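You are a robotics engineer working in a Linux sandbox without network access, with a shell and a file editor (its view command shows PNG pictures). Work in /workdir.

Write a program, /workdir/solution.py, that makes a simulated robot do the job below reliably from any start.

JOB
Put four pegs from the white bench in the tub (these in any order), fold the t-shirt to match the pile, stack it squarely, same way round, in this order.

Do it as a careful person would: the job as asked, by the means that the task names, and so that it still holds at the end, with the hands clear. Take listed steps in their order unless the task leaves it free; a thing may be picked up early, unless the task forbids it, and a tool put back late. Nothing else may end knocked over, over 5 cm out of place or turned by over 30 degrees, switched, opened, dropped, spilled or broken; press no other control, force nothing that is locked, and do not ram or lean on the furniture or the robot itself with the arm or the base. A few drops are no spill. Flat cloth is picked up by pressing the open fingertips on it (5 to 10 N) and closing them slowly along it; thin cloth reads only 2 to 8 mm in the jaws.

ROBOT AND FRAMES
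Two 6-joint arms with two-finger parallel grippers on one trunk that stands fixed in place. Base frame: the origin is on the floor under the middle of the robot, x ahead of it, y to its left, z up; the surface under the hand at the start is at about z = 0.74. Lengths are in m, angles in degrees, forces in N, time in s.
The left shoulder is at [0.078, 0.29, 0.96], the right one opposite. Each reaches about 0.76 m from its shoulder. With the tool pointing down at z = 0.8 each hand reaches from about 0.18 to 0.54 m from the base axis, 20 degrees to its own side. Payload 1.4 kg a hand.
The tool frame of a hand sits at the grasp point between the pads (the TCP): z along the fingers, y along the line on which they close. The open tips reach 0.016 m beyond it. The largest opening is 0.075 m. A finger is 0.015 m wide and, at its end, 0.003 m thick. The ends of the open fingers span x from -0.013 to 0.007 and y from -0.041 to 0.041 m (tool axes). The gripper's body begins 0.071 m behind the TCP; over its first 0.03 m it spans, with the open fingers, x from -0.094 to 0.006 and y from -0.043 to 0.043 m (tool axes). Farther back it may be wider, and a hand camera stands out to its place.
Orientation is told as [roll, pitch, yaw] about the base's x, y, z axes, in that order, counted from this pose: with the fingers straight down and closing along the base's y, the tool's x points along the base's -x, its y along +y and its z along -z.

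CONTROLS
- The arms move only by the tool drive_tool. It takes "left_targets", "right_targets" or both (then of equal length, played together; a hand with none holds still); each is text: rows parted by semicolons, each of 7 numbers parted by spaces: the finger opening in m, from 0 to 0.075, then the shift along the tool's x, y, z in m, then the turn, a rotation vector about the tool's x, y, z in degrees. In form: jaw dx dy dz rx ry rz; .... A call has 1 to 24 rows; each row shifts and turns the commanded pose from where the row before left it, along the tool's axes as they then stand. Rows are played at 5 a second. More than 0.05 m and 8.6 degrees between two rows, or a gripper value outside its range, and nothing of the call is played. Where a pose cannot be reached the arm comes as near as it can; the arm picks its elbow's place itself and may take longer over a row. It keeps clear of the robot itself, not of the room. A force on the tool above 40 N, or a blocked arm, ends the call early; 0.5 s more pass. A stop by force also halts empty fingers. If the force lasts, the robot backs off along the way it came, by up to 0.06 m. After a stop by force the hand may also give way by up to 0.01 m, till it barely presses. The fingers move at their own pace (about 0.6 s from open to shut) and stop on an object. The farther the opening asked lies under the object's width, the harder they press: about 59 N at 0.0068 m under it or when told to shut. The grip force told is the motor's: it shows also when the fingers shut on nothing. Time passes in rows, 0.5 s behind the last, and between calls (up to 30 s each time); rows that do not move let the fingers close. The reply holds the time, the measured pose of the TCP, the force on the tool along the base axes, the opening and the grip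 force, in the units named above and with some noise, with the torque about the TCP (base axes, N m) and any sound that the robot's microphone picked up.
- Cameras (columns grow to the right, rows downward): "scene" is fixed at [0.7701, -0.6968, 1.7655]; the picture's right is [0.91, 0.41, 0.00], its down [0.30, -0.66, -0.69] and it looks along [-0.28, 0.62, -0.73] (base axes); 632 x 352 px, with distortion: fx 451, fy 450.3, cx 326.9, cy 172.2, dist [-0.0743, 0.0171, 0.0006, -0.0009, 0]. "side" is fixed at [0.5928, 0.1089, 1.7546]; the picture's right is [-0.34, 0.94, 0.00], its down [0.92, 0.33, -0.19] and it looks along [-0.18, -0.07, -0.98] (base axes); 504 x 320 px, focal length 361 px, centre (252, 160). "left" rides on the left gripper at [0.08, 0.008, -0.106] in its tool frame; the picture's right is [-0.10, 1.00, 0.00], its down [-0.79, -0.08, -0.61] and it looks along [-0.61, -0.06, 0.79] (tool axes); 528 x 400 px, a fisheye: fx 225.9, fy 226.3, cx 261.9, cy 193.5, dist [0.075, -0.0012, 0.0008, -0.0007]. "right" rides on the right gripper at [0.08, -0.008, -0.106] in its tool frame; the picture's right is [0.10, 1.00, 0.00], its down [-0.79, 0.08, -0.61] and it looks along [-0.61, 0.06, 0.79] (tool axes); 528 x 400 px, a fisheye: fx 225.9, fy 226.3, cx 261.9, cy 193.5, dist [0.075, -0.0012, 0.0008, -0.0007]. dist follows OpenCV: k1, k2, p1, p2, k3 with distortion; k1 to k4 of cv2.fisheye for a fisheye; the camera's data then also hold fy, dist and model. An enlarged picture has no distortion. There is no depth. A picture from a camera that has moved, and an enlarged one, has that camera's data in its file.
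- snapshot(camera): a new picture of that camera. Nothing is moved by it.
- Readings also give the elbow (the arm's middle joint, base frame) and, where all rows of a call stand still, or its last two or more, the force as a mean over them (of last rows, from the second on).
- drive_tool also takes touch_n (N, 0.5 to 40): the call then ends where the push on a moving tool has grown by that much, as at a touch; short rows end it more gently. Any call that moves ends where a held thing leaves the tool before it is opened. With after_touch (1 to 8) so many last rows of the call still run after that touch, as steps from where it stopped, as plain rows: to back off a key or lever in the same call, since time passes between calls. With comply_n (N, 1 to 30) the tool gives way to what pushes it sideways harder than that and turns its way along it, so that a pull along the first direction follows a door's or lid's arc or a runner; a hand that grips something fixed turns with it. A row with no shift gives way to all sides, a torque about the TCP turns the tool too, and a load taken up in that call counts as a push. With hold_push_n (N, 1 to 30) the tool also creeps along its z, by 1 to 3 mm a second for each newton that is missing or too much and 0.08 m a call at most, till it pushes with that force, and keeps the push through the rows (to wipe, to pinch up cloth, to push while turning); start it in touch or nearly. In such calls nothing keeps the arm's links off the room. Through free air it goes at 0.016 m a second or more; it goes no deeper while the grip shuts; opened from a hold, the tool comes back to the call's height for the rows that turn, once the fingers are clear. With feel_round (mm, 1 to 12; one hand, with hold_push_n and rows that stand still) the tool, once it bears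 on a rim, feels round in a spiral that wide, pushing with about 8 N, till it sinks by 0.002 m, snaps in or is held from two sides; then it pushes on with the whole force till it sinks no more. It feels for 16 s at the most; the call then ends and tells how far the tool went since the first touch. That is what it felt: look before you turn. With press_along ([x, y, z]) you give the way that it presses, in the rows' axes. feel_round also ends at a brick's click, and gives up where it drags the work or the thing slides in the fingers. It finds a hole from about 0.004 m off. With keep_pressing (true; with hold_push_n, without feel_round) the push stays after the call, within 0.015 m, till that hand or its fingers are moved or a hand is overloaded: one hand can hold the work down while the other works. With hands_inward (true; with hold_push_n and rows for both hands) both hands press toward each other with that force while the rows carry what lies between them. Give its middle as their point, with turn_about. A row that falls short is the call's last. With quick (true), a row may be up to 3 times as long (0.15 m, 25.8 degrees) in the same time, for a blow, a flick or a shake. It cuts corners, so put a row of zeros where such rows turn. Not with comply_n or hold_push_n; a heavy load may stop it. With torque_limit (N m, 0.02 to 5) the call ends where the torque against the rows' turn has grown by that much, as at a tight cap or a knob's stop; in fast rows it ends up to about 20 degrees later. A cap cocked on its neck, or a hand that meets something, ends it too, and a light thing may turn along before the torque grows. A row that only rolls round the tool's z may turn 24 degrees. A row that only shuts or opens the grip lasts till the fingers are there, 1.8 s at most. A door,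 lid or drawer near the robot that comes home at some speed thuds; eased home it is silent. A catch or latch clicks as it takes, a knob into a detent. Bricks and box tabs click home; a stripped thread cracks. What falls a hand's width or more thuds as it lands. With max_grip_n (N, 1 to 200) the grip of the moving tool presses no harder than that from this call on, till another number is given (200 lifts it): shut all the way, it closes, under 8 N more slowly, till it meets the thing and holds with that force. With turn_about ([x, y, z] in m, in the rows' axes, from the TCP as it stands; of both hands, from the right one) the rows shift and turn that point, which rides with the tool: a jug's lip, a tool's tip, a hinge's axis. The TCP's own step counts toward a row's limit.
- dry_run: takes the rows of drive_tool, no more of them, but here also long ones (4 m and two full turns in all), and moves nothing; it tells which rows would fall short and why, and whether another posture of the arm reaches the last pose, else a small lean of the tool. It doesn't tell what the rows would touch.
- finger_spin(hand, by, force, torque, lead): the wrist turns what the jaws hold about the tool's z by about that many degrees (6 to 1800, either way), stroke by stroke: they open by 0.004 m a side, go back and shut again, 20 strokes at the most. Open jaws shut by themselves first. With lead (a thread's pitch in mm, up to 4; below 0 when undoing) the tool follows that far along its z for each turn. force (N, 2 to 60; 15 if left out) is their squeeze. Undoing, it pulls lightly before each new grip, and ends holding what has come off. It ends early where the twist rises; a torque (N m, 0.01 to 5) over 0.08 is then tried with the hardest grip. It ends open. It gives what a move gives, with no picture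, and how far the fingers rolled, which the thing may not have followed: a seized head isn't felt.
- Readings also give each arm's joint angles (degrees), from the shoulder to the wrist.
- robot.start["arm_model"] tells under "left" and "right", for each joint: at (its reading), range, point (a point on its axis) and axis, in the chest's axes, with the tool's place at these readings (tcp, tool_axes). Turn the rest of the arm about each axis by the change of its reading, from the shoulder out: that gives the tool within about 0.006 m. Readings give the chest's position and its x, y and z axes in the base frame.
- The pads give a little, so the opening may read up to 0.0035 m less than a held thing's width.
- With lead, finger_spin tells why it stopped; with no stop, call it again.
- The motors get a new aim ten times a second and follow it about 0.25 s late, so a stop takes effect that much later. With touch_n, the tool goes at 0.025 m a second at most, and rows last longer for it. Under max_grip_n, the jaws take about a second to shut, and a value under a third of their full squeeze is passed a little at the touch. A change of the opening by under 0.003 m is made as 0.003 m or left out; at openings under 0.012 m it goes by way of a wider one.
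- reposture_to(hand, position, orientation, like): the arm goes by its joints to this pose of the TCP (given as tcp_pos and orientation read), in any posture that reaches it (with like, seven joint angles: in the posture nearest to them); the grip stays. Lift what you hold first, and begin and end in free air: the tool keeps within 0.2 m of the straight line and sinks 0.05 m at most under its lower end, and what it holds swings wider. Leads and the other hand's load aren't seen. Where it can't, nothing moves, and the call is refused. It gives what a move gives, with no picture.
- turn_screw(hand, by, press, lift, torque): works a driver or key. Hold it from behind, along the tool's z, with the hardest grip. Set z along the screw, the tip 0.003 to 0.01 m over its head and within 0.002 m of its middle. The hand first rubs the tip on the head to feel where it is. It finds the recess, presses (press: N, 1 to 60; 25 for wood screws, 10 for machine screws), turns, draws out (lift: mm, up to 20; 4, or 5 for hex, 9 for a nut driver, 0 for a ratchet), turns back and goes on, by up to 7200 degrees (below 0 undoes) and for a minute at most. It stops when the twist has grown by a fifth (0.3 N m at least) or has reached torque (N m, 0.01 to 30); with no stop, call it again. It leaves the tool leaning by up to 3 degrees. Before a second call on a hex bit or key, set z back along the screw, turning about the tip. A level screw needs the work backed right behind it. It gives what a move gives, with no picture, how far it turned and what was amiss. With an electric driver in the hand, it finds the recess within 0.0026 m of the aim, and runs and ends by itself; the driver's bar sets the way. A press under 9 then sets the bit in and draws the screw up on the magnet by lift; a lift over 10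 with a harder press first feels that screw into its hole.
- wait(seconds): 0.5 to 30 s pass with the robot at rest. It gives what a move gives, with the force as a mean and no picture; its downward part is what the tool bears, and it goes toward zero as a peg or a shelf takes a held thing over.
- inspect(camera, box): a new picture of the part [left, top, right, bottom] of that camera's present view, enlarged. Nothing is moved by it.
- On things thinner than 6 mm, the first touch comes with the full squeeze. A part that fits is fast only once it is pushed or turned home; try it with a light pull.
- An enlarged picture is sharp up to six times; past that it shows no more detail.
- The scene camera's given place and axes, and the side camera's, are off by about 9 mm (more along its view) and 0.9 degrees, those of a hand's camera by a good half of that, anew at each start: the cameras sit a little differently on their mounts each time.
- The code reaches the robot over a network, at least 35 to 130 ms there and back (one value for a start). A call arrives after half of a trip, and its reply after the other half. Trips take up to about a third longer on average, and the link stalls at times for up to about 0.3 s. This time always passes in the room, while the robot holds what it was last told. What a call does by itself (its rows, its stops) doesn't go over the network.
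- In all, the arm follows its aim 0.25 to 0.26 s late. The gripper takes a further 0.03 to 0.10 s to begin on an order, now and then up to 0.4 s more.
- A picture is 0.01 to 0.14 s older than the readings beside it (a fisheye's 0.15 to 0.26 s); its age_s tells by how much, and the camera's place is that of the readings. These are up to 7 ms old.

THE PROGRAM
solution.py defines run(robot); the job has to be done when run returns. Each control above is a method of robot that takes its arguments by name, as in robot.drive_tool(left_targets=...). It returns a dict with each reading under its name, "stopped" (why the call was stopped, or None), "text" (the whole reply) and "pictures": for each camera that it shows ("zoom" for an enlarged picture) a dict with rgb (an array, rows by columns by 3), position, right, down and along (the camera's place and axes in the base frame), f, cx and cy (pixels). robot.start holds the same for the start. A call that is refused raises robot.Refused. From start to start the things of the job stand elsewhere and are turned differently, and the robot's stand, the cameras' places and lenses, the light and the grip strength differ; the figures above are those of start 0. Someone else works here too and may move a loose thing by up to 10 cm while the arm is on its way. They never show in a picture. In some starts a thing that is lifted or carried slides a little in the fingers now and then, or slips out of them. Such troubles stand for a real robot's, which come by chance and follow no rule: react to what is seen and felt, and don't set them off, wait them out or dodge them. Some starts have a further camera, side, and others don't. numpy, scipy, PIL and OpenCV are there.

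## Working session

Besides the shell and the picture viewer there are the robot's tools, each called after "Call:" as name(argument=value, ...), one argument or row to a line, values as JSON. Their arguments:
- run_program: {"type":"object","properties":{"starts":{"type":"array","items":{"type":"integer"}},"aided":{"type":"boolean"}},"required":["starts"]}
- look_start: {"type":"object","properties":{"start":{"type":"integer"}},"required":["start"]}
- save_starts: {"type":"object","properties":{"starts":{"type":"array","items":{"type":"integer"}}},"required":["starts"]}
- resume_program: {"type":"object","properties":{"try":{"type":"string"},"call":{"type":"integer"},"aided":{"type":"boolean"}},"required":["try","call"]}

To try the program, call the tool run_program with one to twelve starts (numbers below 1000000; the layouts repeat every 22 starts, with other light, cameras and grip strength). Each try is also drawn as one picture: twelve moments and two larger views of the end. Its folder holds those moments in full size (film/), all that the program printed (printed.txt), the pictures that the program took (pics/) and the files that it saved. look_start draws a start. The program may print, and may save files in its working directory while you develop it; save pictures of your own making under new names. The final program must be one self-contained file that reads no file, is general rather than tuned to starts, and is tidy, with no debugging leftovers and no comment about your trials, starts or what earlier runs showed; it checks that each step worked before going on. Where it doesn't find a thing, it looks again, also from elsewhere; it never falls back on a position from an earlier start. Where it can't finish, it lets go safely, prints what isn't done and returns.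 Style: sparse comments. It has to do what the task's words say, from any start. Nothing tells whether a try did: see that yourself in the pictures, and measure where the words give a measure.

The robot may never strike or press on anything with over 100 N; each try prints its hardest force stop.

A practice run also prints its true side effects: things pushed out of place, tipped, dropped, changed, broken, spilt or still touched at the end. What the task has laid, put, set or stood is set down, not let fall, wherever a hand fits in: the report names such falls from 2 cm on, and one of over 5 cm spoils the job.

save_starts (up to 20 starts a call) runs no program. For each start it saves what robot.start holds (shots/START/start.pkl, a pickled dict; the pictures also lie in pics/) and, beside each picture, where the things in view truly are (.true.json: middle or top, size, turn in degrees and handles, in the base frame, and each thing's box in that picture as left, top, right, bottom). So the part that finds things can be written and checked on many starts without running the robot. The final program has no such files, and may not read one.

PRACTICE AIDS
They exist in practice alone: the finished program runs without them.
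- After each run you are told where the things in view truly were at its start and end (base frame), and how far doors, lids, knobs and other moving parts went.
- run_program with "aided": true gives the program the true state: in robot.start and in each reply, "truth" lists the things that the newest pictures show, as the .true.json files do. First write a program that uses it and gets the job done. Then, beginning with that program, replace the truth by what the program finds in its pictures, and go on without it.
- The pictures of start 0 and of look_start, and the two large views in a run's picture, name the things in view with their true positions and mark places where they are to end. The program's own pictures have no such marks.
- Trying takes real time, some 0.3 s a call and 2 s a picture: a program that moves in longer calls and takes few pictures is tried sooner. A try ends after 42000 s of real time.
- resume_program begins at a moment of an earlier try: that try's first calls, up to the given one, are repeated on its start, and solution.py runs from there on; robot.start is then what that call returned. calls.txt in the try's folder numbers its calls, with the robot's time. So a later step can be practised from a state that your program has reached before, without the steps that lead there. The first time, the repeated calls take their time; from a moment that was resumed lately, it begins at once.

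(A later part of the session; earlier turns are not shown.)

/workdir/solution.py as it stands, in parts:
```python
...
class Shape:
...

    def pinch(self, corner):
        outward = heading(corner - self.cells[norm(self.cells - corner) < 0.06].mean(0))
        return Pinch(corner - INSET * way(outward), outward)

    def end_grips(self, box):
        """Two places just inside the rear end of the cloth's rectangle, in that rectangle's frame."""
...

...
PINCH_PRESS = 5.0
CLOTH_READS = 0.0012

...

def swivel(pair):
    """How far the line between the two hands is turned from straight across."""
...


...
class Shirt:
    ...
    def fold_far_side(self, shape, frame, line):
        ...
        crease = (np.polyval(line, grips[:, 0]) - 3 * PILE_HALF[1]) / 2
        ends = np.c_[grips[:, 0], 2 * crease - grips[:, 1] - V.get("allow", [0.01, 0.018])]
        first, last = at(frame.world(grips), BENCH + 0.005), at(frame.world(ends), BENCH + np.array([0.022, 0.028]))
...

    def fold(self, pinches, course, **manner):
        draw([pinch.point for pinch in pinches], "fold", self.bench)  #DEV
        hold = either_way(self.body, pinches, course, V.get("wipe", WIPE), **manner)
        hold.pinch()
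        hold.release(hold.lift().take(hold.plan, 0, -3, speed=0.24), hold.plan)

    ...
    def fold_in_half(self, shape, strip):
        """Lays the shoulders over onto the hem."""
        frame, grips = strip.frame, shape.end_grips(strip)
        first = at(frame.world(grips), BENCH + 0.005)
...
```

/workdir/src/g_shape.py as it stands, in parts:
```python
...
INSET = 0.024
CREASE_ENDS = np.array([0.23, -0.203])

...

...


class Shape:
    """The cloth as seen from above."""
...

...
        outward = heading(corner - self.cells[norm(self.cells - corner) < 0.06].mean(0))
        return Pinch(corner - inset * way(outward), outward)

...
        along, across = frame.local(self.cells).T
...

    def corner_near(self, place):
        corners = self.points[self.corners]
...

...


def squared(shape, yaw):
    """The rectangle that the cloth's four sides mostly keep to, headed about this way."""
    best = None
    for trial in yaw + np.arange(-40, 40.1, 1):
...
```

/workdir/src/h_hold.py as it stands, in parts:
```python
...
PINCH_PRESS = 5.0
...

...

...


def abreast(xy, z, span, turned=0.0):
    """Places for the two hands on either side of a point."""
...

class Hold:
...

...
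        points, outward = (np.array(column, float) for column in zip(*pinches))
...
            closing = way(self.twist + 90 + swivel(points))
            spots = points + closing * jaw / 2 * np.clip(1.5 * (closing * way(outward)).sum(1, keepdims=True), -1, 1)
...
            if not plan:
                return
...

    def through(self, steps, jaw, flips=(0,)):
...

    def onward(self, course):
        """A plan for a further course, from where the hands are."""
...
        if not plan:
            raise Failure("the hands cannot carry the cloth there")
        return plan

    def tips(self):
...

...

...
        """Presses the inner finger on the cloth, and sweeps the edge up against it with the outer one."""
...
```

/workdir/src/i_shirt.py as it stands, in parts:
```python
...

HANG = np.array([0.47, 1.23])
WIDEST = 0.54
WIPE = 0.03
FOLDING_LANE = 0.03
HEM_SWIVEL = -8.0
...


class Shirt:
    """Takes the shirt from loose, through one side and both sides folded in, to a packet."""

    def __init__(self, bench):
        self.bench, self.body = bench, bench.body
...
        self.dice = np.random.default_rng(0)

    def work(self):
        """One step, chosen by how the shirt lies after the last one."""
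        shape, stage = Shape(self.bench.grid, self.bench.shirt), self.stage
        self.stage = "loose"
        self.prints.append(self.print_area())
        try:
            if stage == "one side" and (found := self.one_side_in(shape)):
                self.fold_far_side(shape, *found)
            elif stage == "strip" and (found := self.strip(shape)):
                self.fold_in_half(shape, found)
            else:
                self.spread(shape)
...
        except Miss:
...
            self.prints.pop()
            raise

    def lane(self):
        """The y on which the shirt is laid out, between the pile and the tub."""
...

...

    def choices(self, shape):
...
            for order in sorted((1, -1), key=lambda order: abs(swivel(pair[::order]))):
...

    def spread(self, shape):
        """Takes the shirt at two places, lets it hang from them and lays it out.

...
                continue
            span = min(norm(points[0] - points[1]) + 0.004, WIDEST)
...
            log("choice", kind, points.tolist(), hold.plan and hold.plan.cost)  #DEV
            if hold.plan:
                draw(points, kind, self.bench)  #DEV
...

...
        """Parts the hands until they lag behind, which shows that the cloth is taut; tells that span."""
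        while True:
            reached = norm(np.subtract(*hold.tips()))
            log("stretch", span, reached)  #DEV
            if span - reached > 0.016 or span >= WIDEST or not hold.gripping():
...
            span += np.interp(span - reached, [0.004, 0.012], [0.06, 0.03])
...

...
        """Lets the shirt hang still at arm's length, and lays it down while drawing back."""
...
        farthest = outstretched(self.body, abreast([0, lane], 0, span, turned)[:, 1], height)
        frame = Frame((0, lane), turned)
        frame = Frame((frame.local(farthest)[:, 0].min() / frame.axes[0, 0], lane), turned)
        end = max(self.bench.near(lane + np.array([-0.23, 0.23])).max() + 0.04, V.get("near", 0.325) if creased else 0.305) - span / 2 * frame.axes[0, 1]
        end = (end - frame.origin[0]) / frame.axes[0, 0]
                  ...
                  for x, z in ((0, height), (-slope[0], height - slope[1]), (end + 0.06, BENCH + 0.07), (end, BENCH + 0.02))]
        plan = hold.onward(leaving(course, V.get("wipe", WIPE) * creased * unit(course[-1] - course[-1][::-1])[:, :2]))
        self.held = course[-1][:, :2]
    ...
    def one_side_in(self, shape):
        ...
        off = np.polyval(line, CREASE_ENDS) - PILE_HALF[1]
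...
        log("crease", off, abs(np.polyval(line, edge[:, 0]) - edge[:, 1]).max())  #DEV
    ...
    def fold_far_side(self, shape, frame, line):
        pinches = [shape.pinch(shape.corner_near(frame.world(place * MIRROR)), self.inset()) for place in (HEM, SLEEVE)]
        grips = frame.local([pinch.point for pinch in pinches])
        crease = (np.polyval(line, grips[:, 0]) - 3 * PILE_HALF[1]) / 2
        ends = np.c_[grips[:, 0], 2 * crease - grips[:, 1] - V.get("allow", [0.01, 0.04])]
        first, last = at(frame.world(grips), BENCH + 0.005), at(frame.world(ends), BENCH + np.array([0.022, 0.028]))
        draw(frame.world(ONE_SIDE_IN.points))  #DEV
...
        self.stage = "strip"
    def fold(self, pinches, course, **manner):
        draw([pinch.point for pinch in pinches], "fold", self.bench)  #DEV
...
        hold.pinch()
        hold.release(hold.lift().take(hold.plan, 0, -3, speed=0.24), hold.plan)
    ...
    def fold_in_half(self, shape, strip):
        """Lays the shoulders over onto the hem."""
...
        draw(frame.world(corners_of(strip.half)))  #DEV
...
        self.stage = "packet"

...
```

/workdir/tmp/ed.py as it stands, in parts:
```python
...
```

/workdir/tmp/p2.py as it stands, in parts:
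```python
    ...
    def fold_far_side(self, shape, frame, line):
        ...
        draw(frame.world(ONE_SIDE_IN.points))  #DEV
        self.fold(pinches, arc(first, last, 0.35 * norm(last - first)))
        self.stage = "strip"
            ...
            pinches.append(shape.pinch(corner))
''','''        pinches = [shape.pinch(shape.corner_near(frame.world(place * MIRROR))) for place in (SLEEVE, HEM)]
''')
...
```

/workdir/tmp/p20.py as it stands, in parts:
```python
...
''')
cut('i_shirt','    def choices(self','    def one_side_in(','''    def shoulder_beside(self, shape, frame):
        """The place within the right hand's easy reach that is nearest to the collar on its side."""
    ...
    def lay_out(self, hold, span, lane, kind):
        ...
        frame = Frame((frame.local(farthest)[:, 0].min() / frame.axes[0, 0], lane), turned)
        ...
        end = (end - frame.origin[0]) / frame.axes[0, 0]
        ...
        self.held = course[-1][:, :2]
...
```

```bash
cd /workdir/tmp; export OPENBLAS_NUM_THREADS=1; python3 - <<'E'
from ed import *
# shape
sub('g_shape','''CREASE = PILE_HALF[1] + 0.013
CREASE_ENDS''','''CREASE_ENDS''')
cut('g_shape','    def end_grips(','    def corner_near','''    def edge_on(self, frame):
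        """Where the cloth ends, straight ahead of a frame."""
        along, across = frame.local(self.cells).T
        return frame.world([along[abs(across) < 0.006].max(initial=0), 0])

''')
sub('g_shape','''class Shape:''','''def point_on(line, distance):
    return np.array([np.interp(distance, 0.01 * np.arange(len(line)), column) for column in line.T])


class Shape:''')
sub('g_shape','''

def squared(''','''
    def shoulders_away(self):
        """Whether the cloth is as long as the shirt, and as broad at its far end as the shoulders."""
        x, y = self.cells.T
        return self.area > 0.105 and np.ptp(x) > 0.35 and np.ptp(y[abs(x.max() - 0.06 - x) < 0.006]) > 0.205


def squared(''')
# hold
cut('h_hold','def swivel(pair)','def abreast','''def swivel(places):
    """How far the line between two hands is turned from straight across."""
    return wrap(heading(places[0] - places[1]) - 90) if len(places) > 1 else 0.0


''')
cut('h_hold','class Hold:','','''class Hold:
    """A pinch on the cloth by one hand or both. Each step of a course has a place for each hand's fingertips."""

    def __init__(self, body, pinches, course, hands=HANDS, turns=0.0, firm=LEVEL, guide=LOOSE, floor=BENCH, jaw=PINCH_JAW):
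        points, outward = (np.array(column, float) for column in zip(*pinches))
        self.body, self.hands, self.jaw, self.twist, self.plan = body, hands, jaw, outward - 90 - swivel(points), None
        ahead = [(places, turned, guide, SUPPLE) for places, turned in zip(course, np.broadcast_to(turns, len(course)))]
        for first, flips in ((-1, (0, 180)), (0, (0,))):
            closing = way(self.twist + 90 + swivel(points))
            spots = points + closing * jaw / 2 * np.clip(1.5 * (closing * way(outward)).sum(1, keepdims=True), -1, 1)
            steps = [(at(spots, floor + 0.11), 0, LOOSE, SUPPLE), (at(spots, floor + 0.026), 0, LOOSE, STIFF),
                     (at(spots, floor - PINCH_DEPTH), 0, firm, RIGID), (at(points, floor - PINCH_DEPTH), 0, LOOSE, RIGID)]
            plan = self.through(steps + ahead[first:], jaw, flips)
            if not plan:
                return
            self.twist = np.array([yaw_of(plan.poses[h][2]) for h in hands]) - swivel(points)
        self.approach, self.plan = (Plan(plan.cost, {h: plan.poses[h][part] for h in hands}) for part in np.s_[:4, 4:])

    def through(self, steps, jaw, flips=(0,)):
        return self.body.plan({h: [Station(places[i], self.twist[i] + swivel(places) + turned, firm, tie)
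                                   for places, turned, firm, tie in steps] for i, h in enumerate(self.hands)}, jaw, flips)

    def onward(self, course):
        """A plan for a further course, from where the hands are."""
        plan = self.through([(places, 0, LOOSE, SUPPLE) for places in course], 0.03)
        if not plan:
            raise Failure("the hands cannot carry the cloth there")
        return plan

    def tips(self):
        return np.array([self.body.tip(h) for h in self.hands])

    def gripping(self, least=ONE_LAYER):
        return (np.array([self.body.width(h) for h in self.hands]) > least).all()

    def pinch(self, least=ONE_LAYER):
        """Presses the inner finger on the cloth, and sweeps the edge up against it with the outer one."""
        body, plan = self.body, self.approach
        move = Move(body).begin(plan, self.jaw).take(plan, 1, speed=0.25).take(plan, 2, speed=0.07)
        done = move.pause(1).press(self.hands, V.get("press", PINCH_PRESS) + body.urge, 2).take(plan, 3, speed=0.028, jaw=0).attempt()
        log("pinched", self.tips().tolist(), [body.width(h) for h in self.hands], [body.force(h)[2] for h in self.hands])  #DEV
        held("pinch")  #DEV
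        if not self.gripping():
            body.urge = min(body.urge + 1.5, 4.5)
        if not (done and self.gripping(least)):
            raise Miss("the fingers did not get hold of the cloth")

    def lift(self):
        return Move(self.body).press(self.hands, 0)

    def release(self, move, plan):
        """Ends a movement by opening the fingers and leaving by the last two stations of its plan."""
        move.pause(1).grip(self.hands, 0.028, 2).pause(1).take(plan, -2, speed=0.14).take(plan, -1, speed=0.3).park().play()


def easiest(holds):
    holds = [hold for hold in holds if hold.plan]
    log("easiest", [hold.plan.cost for hold in holds])  #DEV
    if not holds:
        raise Failure("the hands cannot reach the cloth there")
    return min(holds, key=lambda hold: hold.plan.cost)
''')
sub('h_hold','CLOTH_READS = 0.0012','ONE_LAYER = 0.001\nTWO_LAYERS = 0.002')
# shirt
cut('i_shirt','HANG =','    def lane(self)','''HANG = np.array([0.47, 1.23])
WIDEST = 0.54
WIPE = 0.03
FOLDING_LANE = 0.03
HEM_SWIVEL = -8.0
# Where a side fold is held: so far along the hem from its corner, and along the shoulder from the neck.
CREASE_GRIPS = np.array([0.057, 0.068])


class Shirt:
    """Takes the shirt from loose, through one side and both sides folded in, to a packet."""

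    def __init__(self, bench):
        self.bench, self.body = bench, bench.body
        self.stage, self.held = "loose", None
        self.grips, self.prints = CREASE_GRIPS, [0]
        self.misses = self.creases = 0
        self.dice = np.random.default_rng(0)

    def work(self):
        """One step, chosen by how the shirt lies after the last one."""
        shape, stage = Shape(self.bench.grid, self.bench.shirt), self.stage
        self.stage = "loose"
        self.prints.append(self.print_area())
        try:
            if stage == "one side" and (found := self.one_side_in(shape)):
                self.fold_far_side(shape, *found)
            elif stage == "strip" and (found := self.strip(shape)):
                self.fold_in_half(shape, found)
            else:
                self.spread(shape)
            self.misses = 0
        except Miss:
            self.misses = (self.misses + 1) % 5
            self.stage = stage if self.misses < 3 else "loose"
            self.prints.pop()
            raise

''')
cut('i_shirt','    def shoulder_beside','    def stretch(','''    def inset(self):
        """How far inside the edge the cloth is pinched; deeper after each miss."""
        return INSET + 0.008 * min(self.misses, 2)

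    def choices(self, shape):
        """Kinds of hold with the pinches for the left and the right hand, the most telling first."""
        inset, hems = self.inset(), list(shape.hems())
        for side in shape.sides():
            if side.sense < 0 and not self.just_held(side.hem[:1]) and self.creases < 6 and self.misses < 3:
                pair = [point_on(line, grip) for line, grip in zip(side[1:], self.grips)]
                yield "crease", [Pinch(a - inset * unit(a - b), heading(a - b)) for a, b in (pair, pair[::-1])]
            ends = np.array([side.hem[0], shape.corner_near(point_on(side.hem, 2 * HEM[1]))])
            hems += [ends] * bool(0.25 < norm(ends[0] - ends[1]) < 0.38)
        pairs = [pair for pair in hems if not self.just_held(pair) and self.misses < 3]
        if not pairs and self.held is not None and 0.26 < norm(self.held[0] - self.held[1]) < 0.38 and shape.shoulders_away():
            corner, reachable = shape.corner_near(self.held[1]), norm(shape.points - self.body.arm["right"].base) < 0.675
            shoulder = min(shape.points[reachable], key=lambda point: norm(Frame(corner, HEM_SWIVEL).local(point) - [0.44, 0.07]))
            yield "side", [shape.pinch(corner, inset), shape.pinch(shoulder, inset)]
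        doubt = 0.03 * (1 + self.misses)
        edges = sorted(shape.edges(), key=lambda edge: 0.25 * self.just_held(edge[1]) - self.dice.normal(edge[0], doubt))
        for kind, pair in [("hem", pair) for pair in pairs] + [("any", pair) for _, pair in edges[:12]]:
            for order in sorted((1, -1), key=lambda order: abs(swivel(pair[::order]))):
                yield kind, [shape.pinch(corner, inset) for corner in pair[::order]]

    def spread(self, shape):
        """Takes the shirt at two places, lets it hang from them and lays it out.

        Held on the line of a side fold, that side hangs down double and lands folded over the shirt."""
        for kind, pinches in self.choices(shape):
            points, outward = (np.array(column) for column in zip(*pinches))
            if abs(swivel(points)) > 125 or not self.bench.is_free(np.vstack([points, points + INSET * way(outward)])):
                continue
            span = min(norm(points[0] - points[1]) + 0.004, WIDEST)
            place = np.array([HANG[0], FOLDING_LANE if kind == "crease" else self.lane()])
            height, taut = (1.17, max(span, 0.415)) if kind == "crease" else (HANG[1], span)
            course = [at(points, BENCH + 0.1), abreast((points.mean(0) + place) / 2, 1.02, span, swivel(points) / 2),
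                      abreast(place, height, taut)]
            hold = Hold(self.body, pinches, course, jaw=PINCH_JAW + self.inset() - INSET)
            log("choice", kind, points.tolist(), hold.plan and hold.plan.cost)  #DEV
            if hold.plan:
                draw(points, kind, self.bench)  #DEV
                hold.pinch([TWO_LAYERS if kind == "crease" and self.misses < 2 else ONE_LAYER, ONE_LAYER])
                self.held, self.creases = None, (self.creases + 1) * (kind == "crease")
                hold.lift().take(hold.plan, 0, speed=0.25).take(hold.plan, 1, 2, speed=0.4).play()
                span = self.stretch(hold, place, height, taut)
                held("hang")  #DEV
                self.lay_out(hold, span, place[1], kind == "crease")
                self.stage = "one side" if kind == "crease" else "loose"
                return
        self.fetch(shape)

    def fetch(self, shape):
        """Brings a shirt that both hands cannot reach at once to the middle of the bench."""
        for hand in sorted(HANDS, key=lambda h: norm(shape.cells.mean(0) - self.body.arm[h].base)):
            goal = np.array([0.45, -0.1 * SIGN[hand]])
            for point in sorted(shape.points[::5], key=lambda point: norm(point - goal) + self.dice.normal(0, 0.02)):
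                pinch = shape.pinch(point, self.inset())
                course = leaving([at([pinch.point], BENCH + 0.2), at([goal], BENCH + 0.15), at([goal], BENCH + 0.03)])
                if self.bench.is_free([point]) and (hold := Hold(self.body, [pinch], course, [hand], jaw=0.06)).plan:
                    draw([pinch.point, goal], "fetch", self.bench)  #DEV
                    hold.pinch()
                    self.held = None
                    return hold.release(hold.lift().take(hold.plan, 0, -3, speed=0.3), hold.plan)
        raise Failure("the shirt is out of reach")

''')
cut('i_shirt','    def stretch(','        farthest = ','''    def stretch(self, hold, place, height, span):
        """Parts the hands until they lag behind, which shows that the cloth is taut; tells that span."""
        while True:
            reached = norm(np.subtract(*hold.tips()))
            log("stretch", span, reached)  #DEV
            if span - reached > 0.016 or span >= WIDEST or not hold.gripping():
                return reached - V.get("ease", 0.3) * max(span - reached, 0)
            span += np.interp(span - reached, [0.004, 0.012], [0.06, 0.03])
            Move(self.body).take(hold.onward([abreast(place, height, span)]), 0).play()

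    def lay_out(self, hold, span, lane, creased):
        """Lets the shirt hang still at arm's length, and lays it down while drawing back."""
        height, slope, turned = 1.15, (0.25, 0.18), 0
        if span < 0.42 and not creased:
            height, slope, turned = (1.22, (0.11, 0.035), HEM_SWIVEL) if span < 0.36 else (1.26, (0.09, 0.04), 0)
''')
sub('i_shirt','.max() + 0.04, 0.305)','.max() + 0.04, V.get("near", 0.325) if creased else 0.305)')
sub('i_shirt','(kind == "over") * unit','creased * unit')
sub('i_shirt','self.offsets = np.clip(self.offsets - 0.5 * off, CREASE - 0.015, CREASE + 0.02)','self.grips = np.clip(self.grips + np.clip(off, -0.015, 0.015) * [0.4, -0.4], CREASE_GRIPS - 0.015, CREASE_GRIPS + 0.015)')
sub('i_shirt','shape.pinch(shape.corner_near(frame.world(place * MIRROR)))','shape.pinch(shape.corner_near(frame.world(place * MIRROR)), self.inset())')
sub('i_shirt','[0.01, 0.018]','[0.01, 0.04]')
sub('i_shirt','''        hold = either_way(self.body, pinches, course, V.get("wipe", WIPE), **manner)
''','''        course = np.array(leaving(course, V.get("wipe", WIPE) * unit((course[-1] - course[0])[:, :2])))
        hold = easiest(Hold(self.body, pinches[::order], course[:, ::order], **manner)
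                       for order in (1, -1) if abs(swivel(course[0, ::order])) < 125)
''')
sub('i_shirt','self.fold(pinches, arc(first, last, 0.35 * norm(last - first)))','self.fold(pinches, arc(first, last, 0.35 * norm(last - first)), jaw=PINCH_JAW + self.inset() - INSET)')
cut('i_shirt','        frame, grips = strip.frame','        self.stage = "packet"','''        frame, inset = strip.frame, self.inset() + V.get("deeper", 0.008)
        along, across = frame.local(shape.cells).T
        sides = np.percentile(across[abs(along + strip.half[0] - 0.05) < 0.015], [99, 1]) + [-0.02, 0.02]
        points = np.array([shape.edge_on(Frame(frame.world([0, side]), frame.yaw + 180)) for side in sides]) + inset * frame.axes[0]
        ends = np.c_[V.get("half", 0.03) - frame.local(points)[:, 0], 1.06 * sides - 0.06 * sides.mean()]
        draw(frame.world(corners_of(strip.half)))  #DEV
        self.fold([Pinch(point, frame.yaw + 180 + splay) for point, splay in zip(points, V.get("splay", 0) * np.array([-1, 1]))],
                  arc(at(points, BENCH + 0.005), at(frame.world(ends), BENCH + 0.032), [0.125, 0.125]),
                  firm=SQUARE, jaw=PINCH_JAW + inset - INSET)
''')
sub('g_shape','def pinch(self, corner):','def pinch(self, corner, inset):')
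sub('g_shape','corner - INSET * way','corner - inset * way')
E
sed -n 110,190p ../sim/bot.py | cut -c1-240; cat ../sim/go.py
```

```text
class Bot(Rig):
    class Refused(Exception): pass
    def __init__(s,sid,err=.003,noside=False,**kw):
        Rig.__init__(s,**kw);S=pickle.load(open(f'/workdir/shots/{sid}/start.pkl','rb'));s.S=S;s.issues=[]
        s.arm={h:Arm(h,S['arm_model'][h],np.array(S['chest position'])) for h in HANDS};s.cam={k:dict(v) for k,v in S['pictures'].items() if not(noside and k=='side')};s.mount={}
        for h in HANDS:
            p,a=s.arm[h].tcp0,s.arm[h].axes0;s.cmd[h]=[p,a,OPEN];s.p[h]=[p,a,OPEN];s.f[h]=p;v=View(s.cam[h],h);s.mount[h]=(a.T@(v.pos-p),a.T@v.axes)
        s.raw={h:s.cmd[h][:2] for h in HANDS};s.off={k:s.rng.normal(0,err,3) for k in s.cam};s.start=dict(S,pictures=s.cam)
    def reply(s,text='',stopped=None,pictures={}):
        o={'time_s':s.t,'text':text,'stopped':stopped,'pictures':pictures,'chest position':s.S['chest position']}
        for h in HANDS:
            p,a,j=s.p[h];q=s.arm[h].solve(p,a)[0];n=len({x['i'] for x in s.pin[h]})
            o.update({h+'_tcp_pos':p.tolist(),h+'_orientation':Rotation.from_matrix(a@DOWNWARD).as_euler('xyz',degrees=True).tolist(),h+'_gripper_width':max(j,.0021*n,s.got[h][3] if h in s.got else 0),h+'_grasp_force':59*(j<.002),
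                      h+'_contact_force':(-SIGN[h]*s.ten+UP*s.press[h]+s.rng.normal(0,1,3)).tolist(),h+'_joint angles':np.insert(q,2,0).tolist()})
        return o
    def drive_tool(s,quick=False,**k):
        R={h:np.array([[float(x) for x in r.split()] for r in k[h+'_targets'].split(';')]) for h in HANDS if h+'_targets' in k};n=len(next(iter(R.values())));assert n<=24;text=''
        for i in range(n):
            G={}
            for h,r in R.items():
                r=r[i];m=3 if quick else 1
                if norm(r[1:4])>.05*m or norm(r[4:])>8.6*m: raise s.Refused(f'row too long {h} {i} {r}')
                p,a=s.raw[h];p,a=s.raw[h]=p+a@r[1:4],a@turn(r[4:]);G[h]=(*s.relax(h,p,a),r[0])
            Q={h:s.arm[h].solve(*G.get(h,s.cmd[h])[:2]) for h in HANDS};B=[s.arm[h].balls(Q[h][0],s.p[h][2]) for h in HANDS]
            bad=[h+' limit '+str(Q[h][0].round()) for h in R if Q[h][1].min()<-.5]
            d=(norm(B[0][:,None,:3]-B[1][:,:3])-B[0][:,None,3]-B[1][:,3]).min()
            if d<-.008: bad.append('meet %.3f'%d)
            for h,b in zip(HANDS,B):
                e=(norm(np.maximum(abs(b[3:,:3]-[0,0,.87])-[.125,.38,.027],0))-b[3:,3]).min()
                if e<-.003: s.issues.append(f'{s.t:.0f} {h} platform {e:.3f}')
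                if (b[:-4,2]-b[:-4,3]).min()<.738: s.issues.append(f'{s.t:.0f} {h} bench')
                if (s.bench.local(b)[:,1]+b[:,3]).max()>.75: s.issues.append(f'{s.t:.0f} {h} wall')
            if bad: text='out of reach '+str(bad);s.issues.append(f'{s.t:.0f} row {i}/{n} {text}');break
            still=all(abs(r[i,1:]).max()<1e-6 for r in R.values());dj=max(abs(G[h][2]-s.p[h][2]) for h in G)
            s.move(G,max(.2,dj/.06) if still else .2)
            if norm(s.ten)>22: s.issues.append(f'{s.t:.0f} tension {norm(s.ten):.0f}')
        s.move({},.6);return s.reply(text)
    def relax(s,h,p,a):
        t=p+a[:,2]*TIP;z=s.floor(s.cmd[h][0]+s.cmd[h][1][:,2]*TIP)-.0035
        if t[2]>=z: return p,a
        q=s.arm[h].solve(p,a)[0];m=q;F=0
        for k in range(4):
            d=s.arm[h].pressing(m);Z=lambda F:(lambda p,a:p[2]+a[2,2]*TIP)(*s.arm[h].forward(q-F*d));F+=(z-Z(F))/(Z(F+1)-Z(F));m=q-F*d
        return s.arm[h].forward(m)
    def reposture_to(s,hand,position,orientation,like=None): s.raw[hand]=(np.array(position),Rotation.from_euler('xyz',orientation,degrees=True).as_matrix()@DOWNWARD);s.move({hand:s.raw[hand]},1);return s.reply()
    def wait(s,seconds): s.move({},seconds);return s.reply()
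    def camera(s,name):
        d=dict(s.cam[name])
        if name in HANDS:
            p,a,_=s.p[name];d['position']=p+a@s.mount[name][0];d['right'],d['down'],d['along']=(a@s.mount[name][1]).T
        return d
    def render(s,d,name):
        v=View(d,name);v.pos=v.pos+s.off[name];w,h=v.size;key=(name,round(d['f'],1),round(d['cx'],1),w,h);C=s.__dict__.setdefault('rays',{})
        if key not in C: C[key]=cv2.resize(v.local_rays(np.dstack(np.meshgrid((np.arange(w//4)+.5)*w/(w//4)-.5,(np.arange(h//4)+.5)*h/(h//4)-.5))).astype(np.float32),(w,h))
        ray=C[key]@v.axes.T.astype(np.float32);rz=np.minimum(ray[...,2],-1e-3);im=np.zeros((h,w,3),np.float32);im[:]=(190,135,95);Z=np.full((h,w),9,np.float32)
        def slab(f,half,z,col):
            t=(z-v.pos[2])/rz;L=f.local(v.pos[:2]+ray[...,:2]*t[...,None]).astype(np.float32);m=(abs(L[...,0])<half[0])&(abs(L[...,1])<half[1])&(t>0);Z[m]=t[m]
            im[m]=col if col is not None else cv2.remap(PILETEX,110-L[...,1]*1000,125-L[...,0]*1000,cv2.INTER_LINEAR)[m]
        slab(s.bench,(.42,.72),.739,(205,203,198))
        for z in(.745,.763): slab(s.pile,(.122,.1075),z,(28,80,78))
        slab(s.pile,(.122,.1075),.78,None)
        if s.tub:
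            for z in(.75,.79): slab(s.tub,(.065,.055),z,(175,140,25))
        for f in s.pegs: slab(f,(.039,.009),.75,(160,45,35))
        slab(Frame((0,0),0),(.125,.38),.9,(70,70,72))
        c=s.c;X=c.X[:,:3].astype(float);z,I,A=c.draw(v.project(X),norm(X-v.pos),np.c_[c.U,.45+.55*abs(c.normals()@[-.3,.35,.89]),X[:,2]],c.T,w,h);m=z<Z
        im[m]=c.colour(z,I,A,max(.6,.008*v.focal[0]/norm(X.mean(0)-v.pos)))[m];Z=np.minimum(Z,z)
        for hand in HANDS:
            for k,b in enumerate(s.arm[hand].balls(s.arm[hand].solve(*s.p[hand][:2])[0],s.p[hand][2])):
                r=b[:3]-v.pos;l=norm(r)
                if l>.06 and r@v.axes[:,2]>0: im[(ray@(r/l).astype(np.float32)>np.sqrt(1-min(.75*b[3]/l,.99)**2))&(Z>l-b[3])]=(215,215,215) if k in(0,1,5,6,7) else(50,50,50)
        return dict(d,rgb=np.clip(cv2.GaussianBlur(im,(0,0),.6)+s.rng.normal(0,1.5,im.shape),0,255).astype(np.uint8))
    def snapshot(s,camera): s.move({},.1);return s.reply(pictures={camera:s.render(s.camera(camera),camera)})
    def inspect(s,camera,box):
        s.move({},.1);d=s.camera(camera);v=View(d,camera);l,t,r,b=box;R=v.local_rays(np.array([[l,t],[r,t],[l,b],[r,b]])-.5);xy=R[:,:2]/np.maximum(R[:,2:],.3);lo,hi=xy.min(0),xy.max(0)
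        f=min((v.size/(hi-lo)).min(),v.focal[0]*6);c=v.size/2-(lo+hi)/2*f
        d={k:d[k] for k in('position','right','down','along','rgb')};d.update(f=f,cx=c[0],cy=c[1]);return s.reply(pictures={'zoom':s.render(d,camera)})
# usage: go.py sid[:seed] ... [key=value]; runs solution.py on the stand-in, logs in tmp/w/<sid>_<seed>/
import shutil,time,traceback
from world import *
KW={a.split('=')[0]:eval(a.split('=',1)[1]) for a in sys.argv[1:] if '=' in a};SRC=open('/workdir/solution.py').read()
def one(a):
    sid,seed=(list(map(int,a.split(':')))+[0])[:2];d=f'/workdir/tmp/w/{sid}_{seed}';shutil.rmtree(d,ignore_errors=True);os.makedirs(d);os.chdir(d)
    kw=dict(KW);VV=kw.pop('V',[{}]);VV=dict(VV[seed%len(VV)]);kw.update(VV.pop('kw',{}));b=world(sid,seed,**kw);b.V=VV;b.depth=VV.get('depth');G={'BOT':b};exec(compile(SRC,'/workdir/solution.py','exec'),G);t0=Frame(b.tub.origin,b.tub.yaw);p0=b.pile.origin.copy();t=time.time()
    try: G['run'](b)
    except Exception: return a+' '+traceback.format_exc()[-700:]
    F=[l.split('FAIL')[1].strip()[:40] for l in open('log.txt') if 'FAIL' in l]
    return f"{a} t={b.t:.0f}/{time.time()-t:.0f} pegs {sum((abs(b.tub.local(f.origin))<.05).all() for f in b.pegs)} tub {norm(b.tub.origin-t0.origin):.3f} {wrap(b.tub.yaw-t0.yaw):.0f} pile {norm(b.pile.origin-p0):.3f} {b.issues[:3]} {len(F)} {sorted(set(F))}"
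if __name__=='__main__':
    from multiprocessing import Pool
    cv2.setNumThreads(0)
    for o in Pool(2).imap(one,[a for a in sys.argv[1:] if '=' not in a]): print(o,flush=True)
```

```bash
cd /workdir; ls; wc -l src/*.py exp/*.py; cat build.sh
```

```text
__pycache__
build.sh
dev.py
exp
fake.py
faketest.py
mkwhich.py
mont.py
old
pics
runs
shots
show.py
sim
solution.py
src
start0
tmp
v
   183 src/a_kin.py
    58 src/b_cam.py
   332 src/c_body.py
   303 src/d_see.py
   177 src/e_bench.py
   177 src/f_pegs.py
   113 src/g_shape.py
   104 src/h_hold.py
   202 src/i_shirt.py
   136 src/j_stack.py
    23 exp/cal.py
    23 exp/cal2.py
    43 exp/devlib.py
    26 exp/e1.py
    50 exp/e2.py
    26 exp/e3.py
   143 exp/e4.py
    50 exp/e5.py
    19 exp/e6.py
    16 exp/e7.py
    50 exp/e8.py
    55 exp/e9.py
    30 exp/pnp.py
     4 exp/which.py
  2343 total
#!/bin/bash
# usage: build.sh main.py
cd /workdir; : > solution.py
for f in src/[a-y]_*.py "$@"; do cat $f >> solution.py; printf '\n\n' >> solution.py; done
python3 -m py_compile solution.py; date
```

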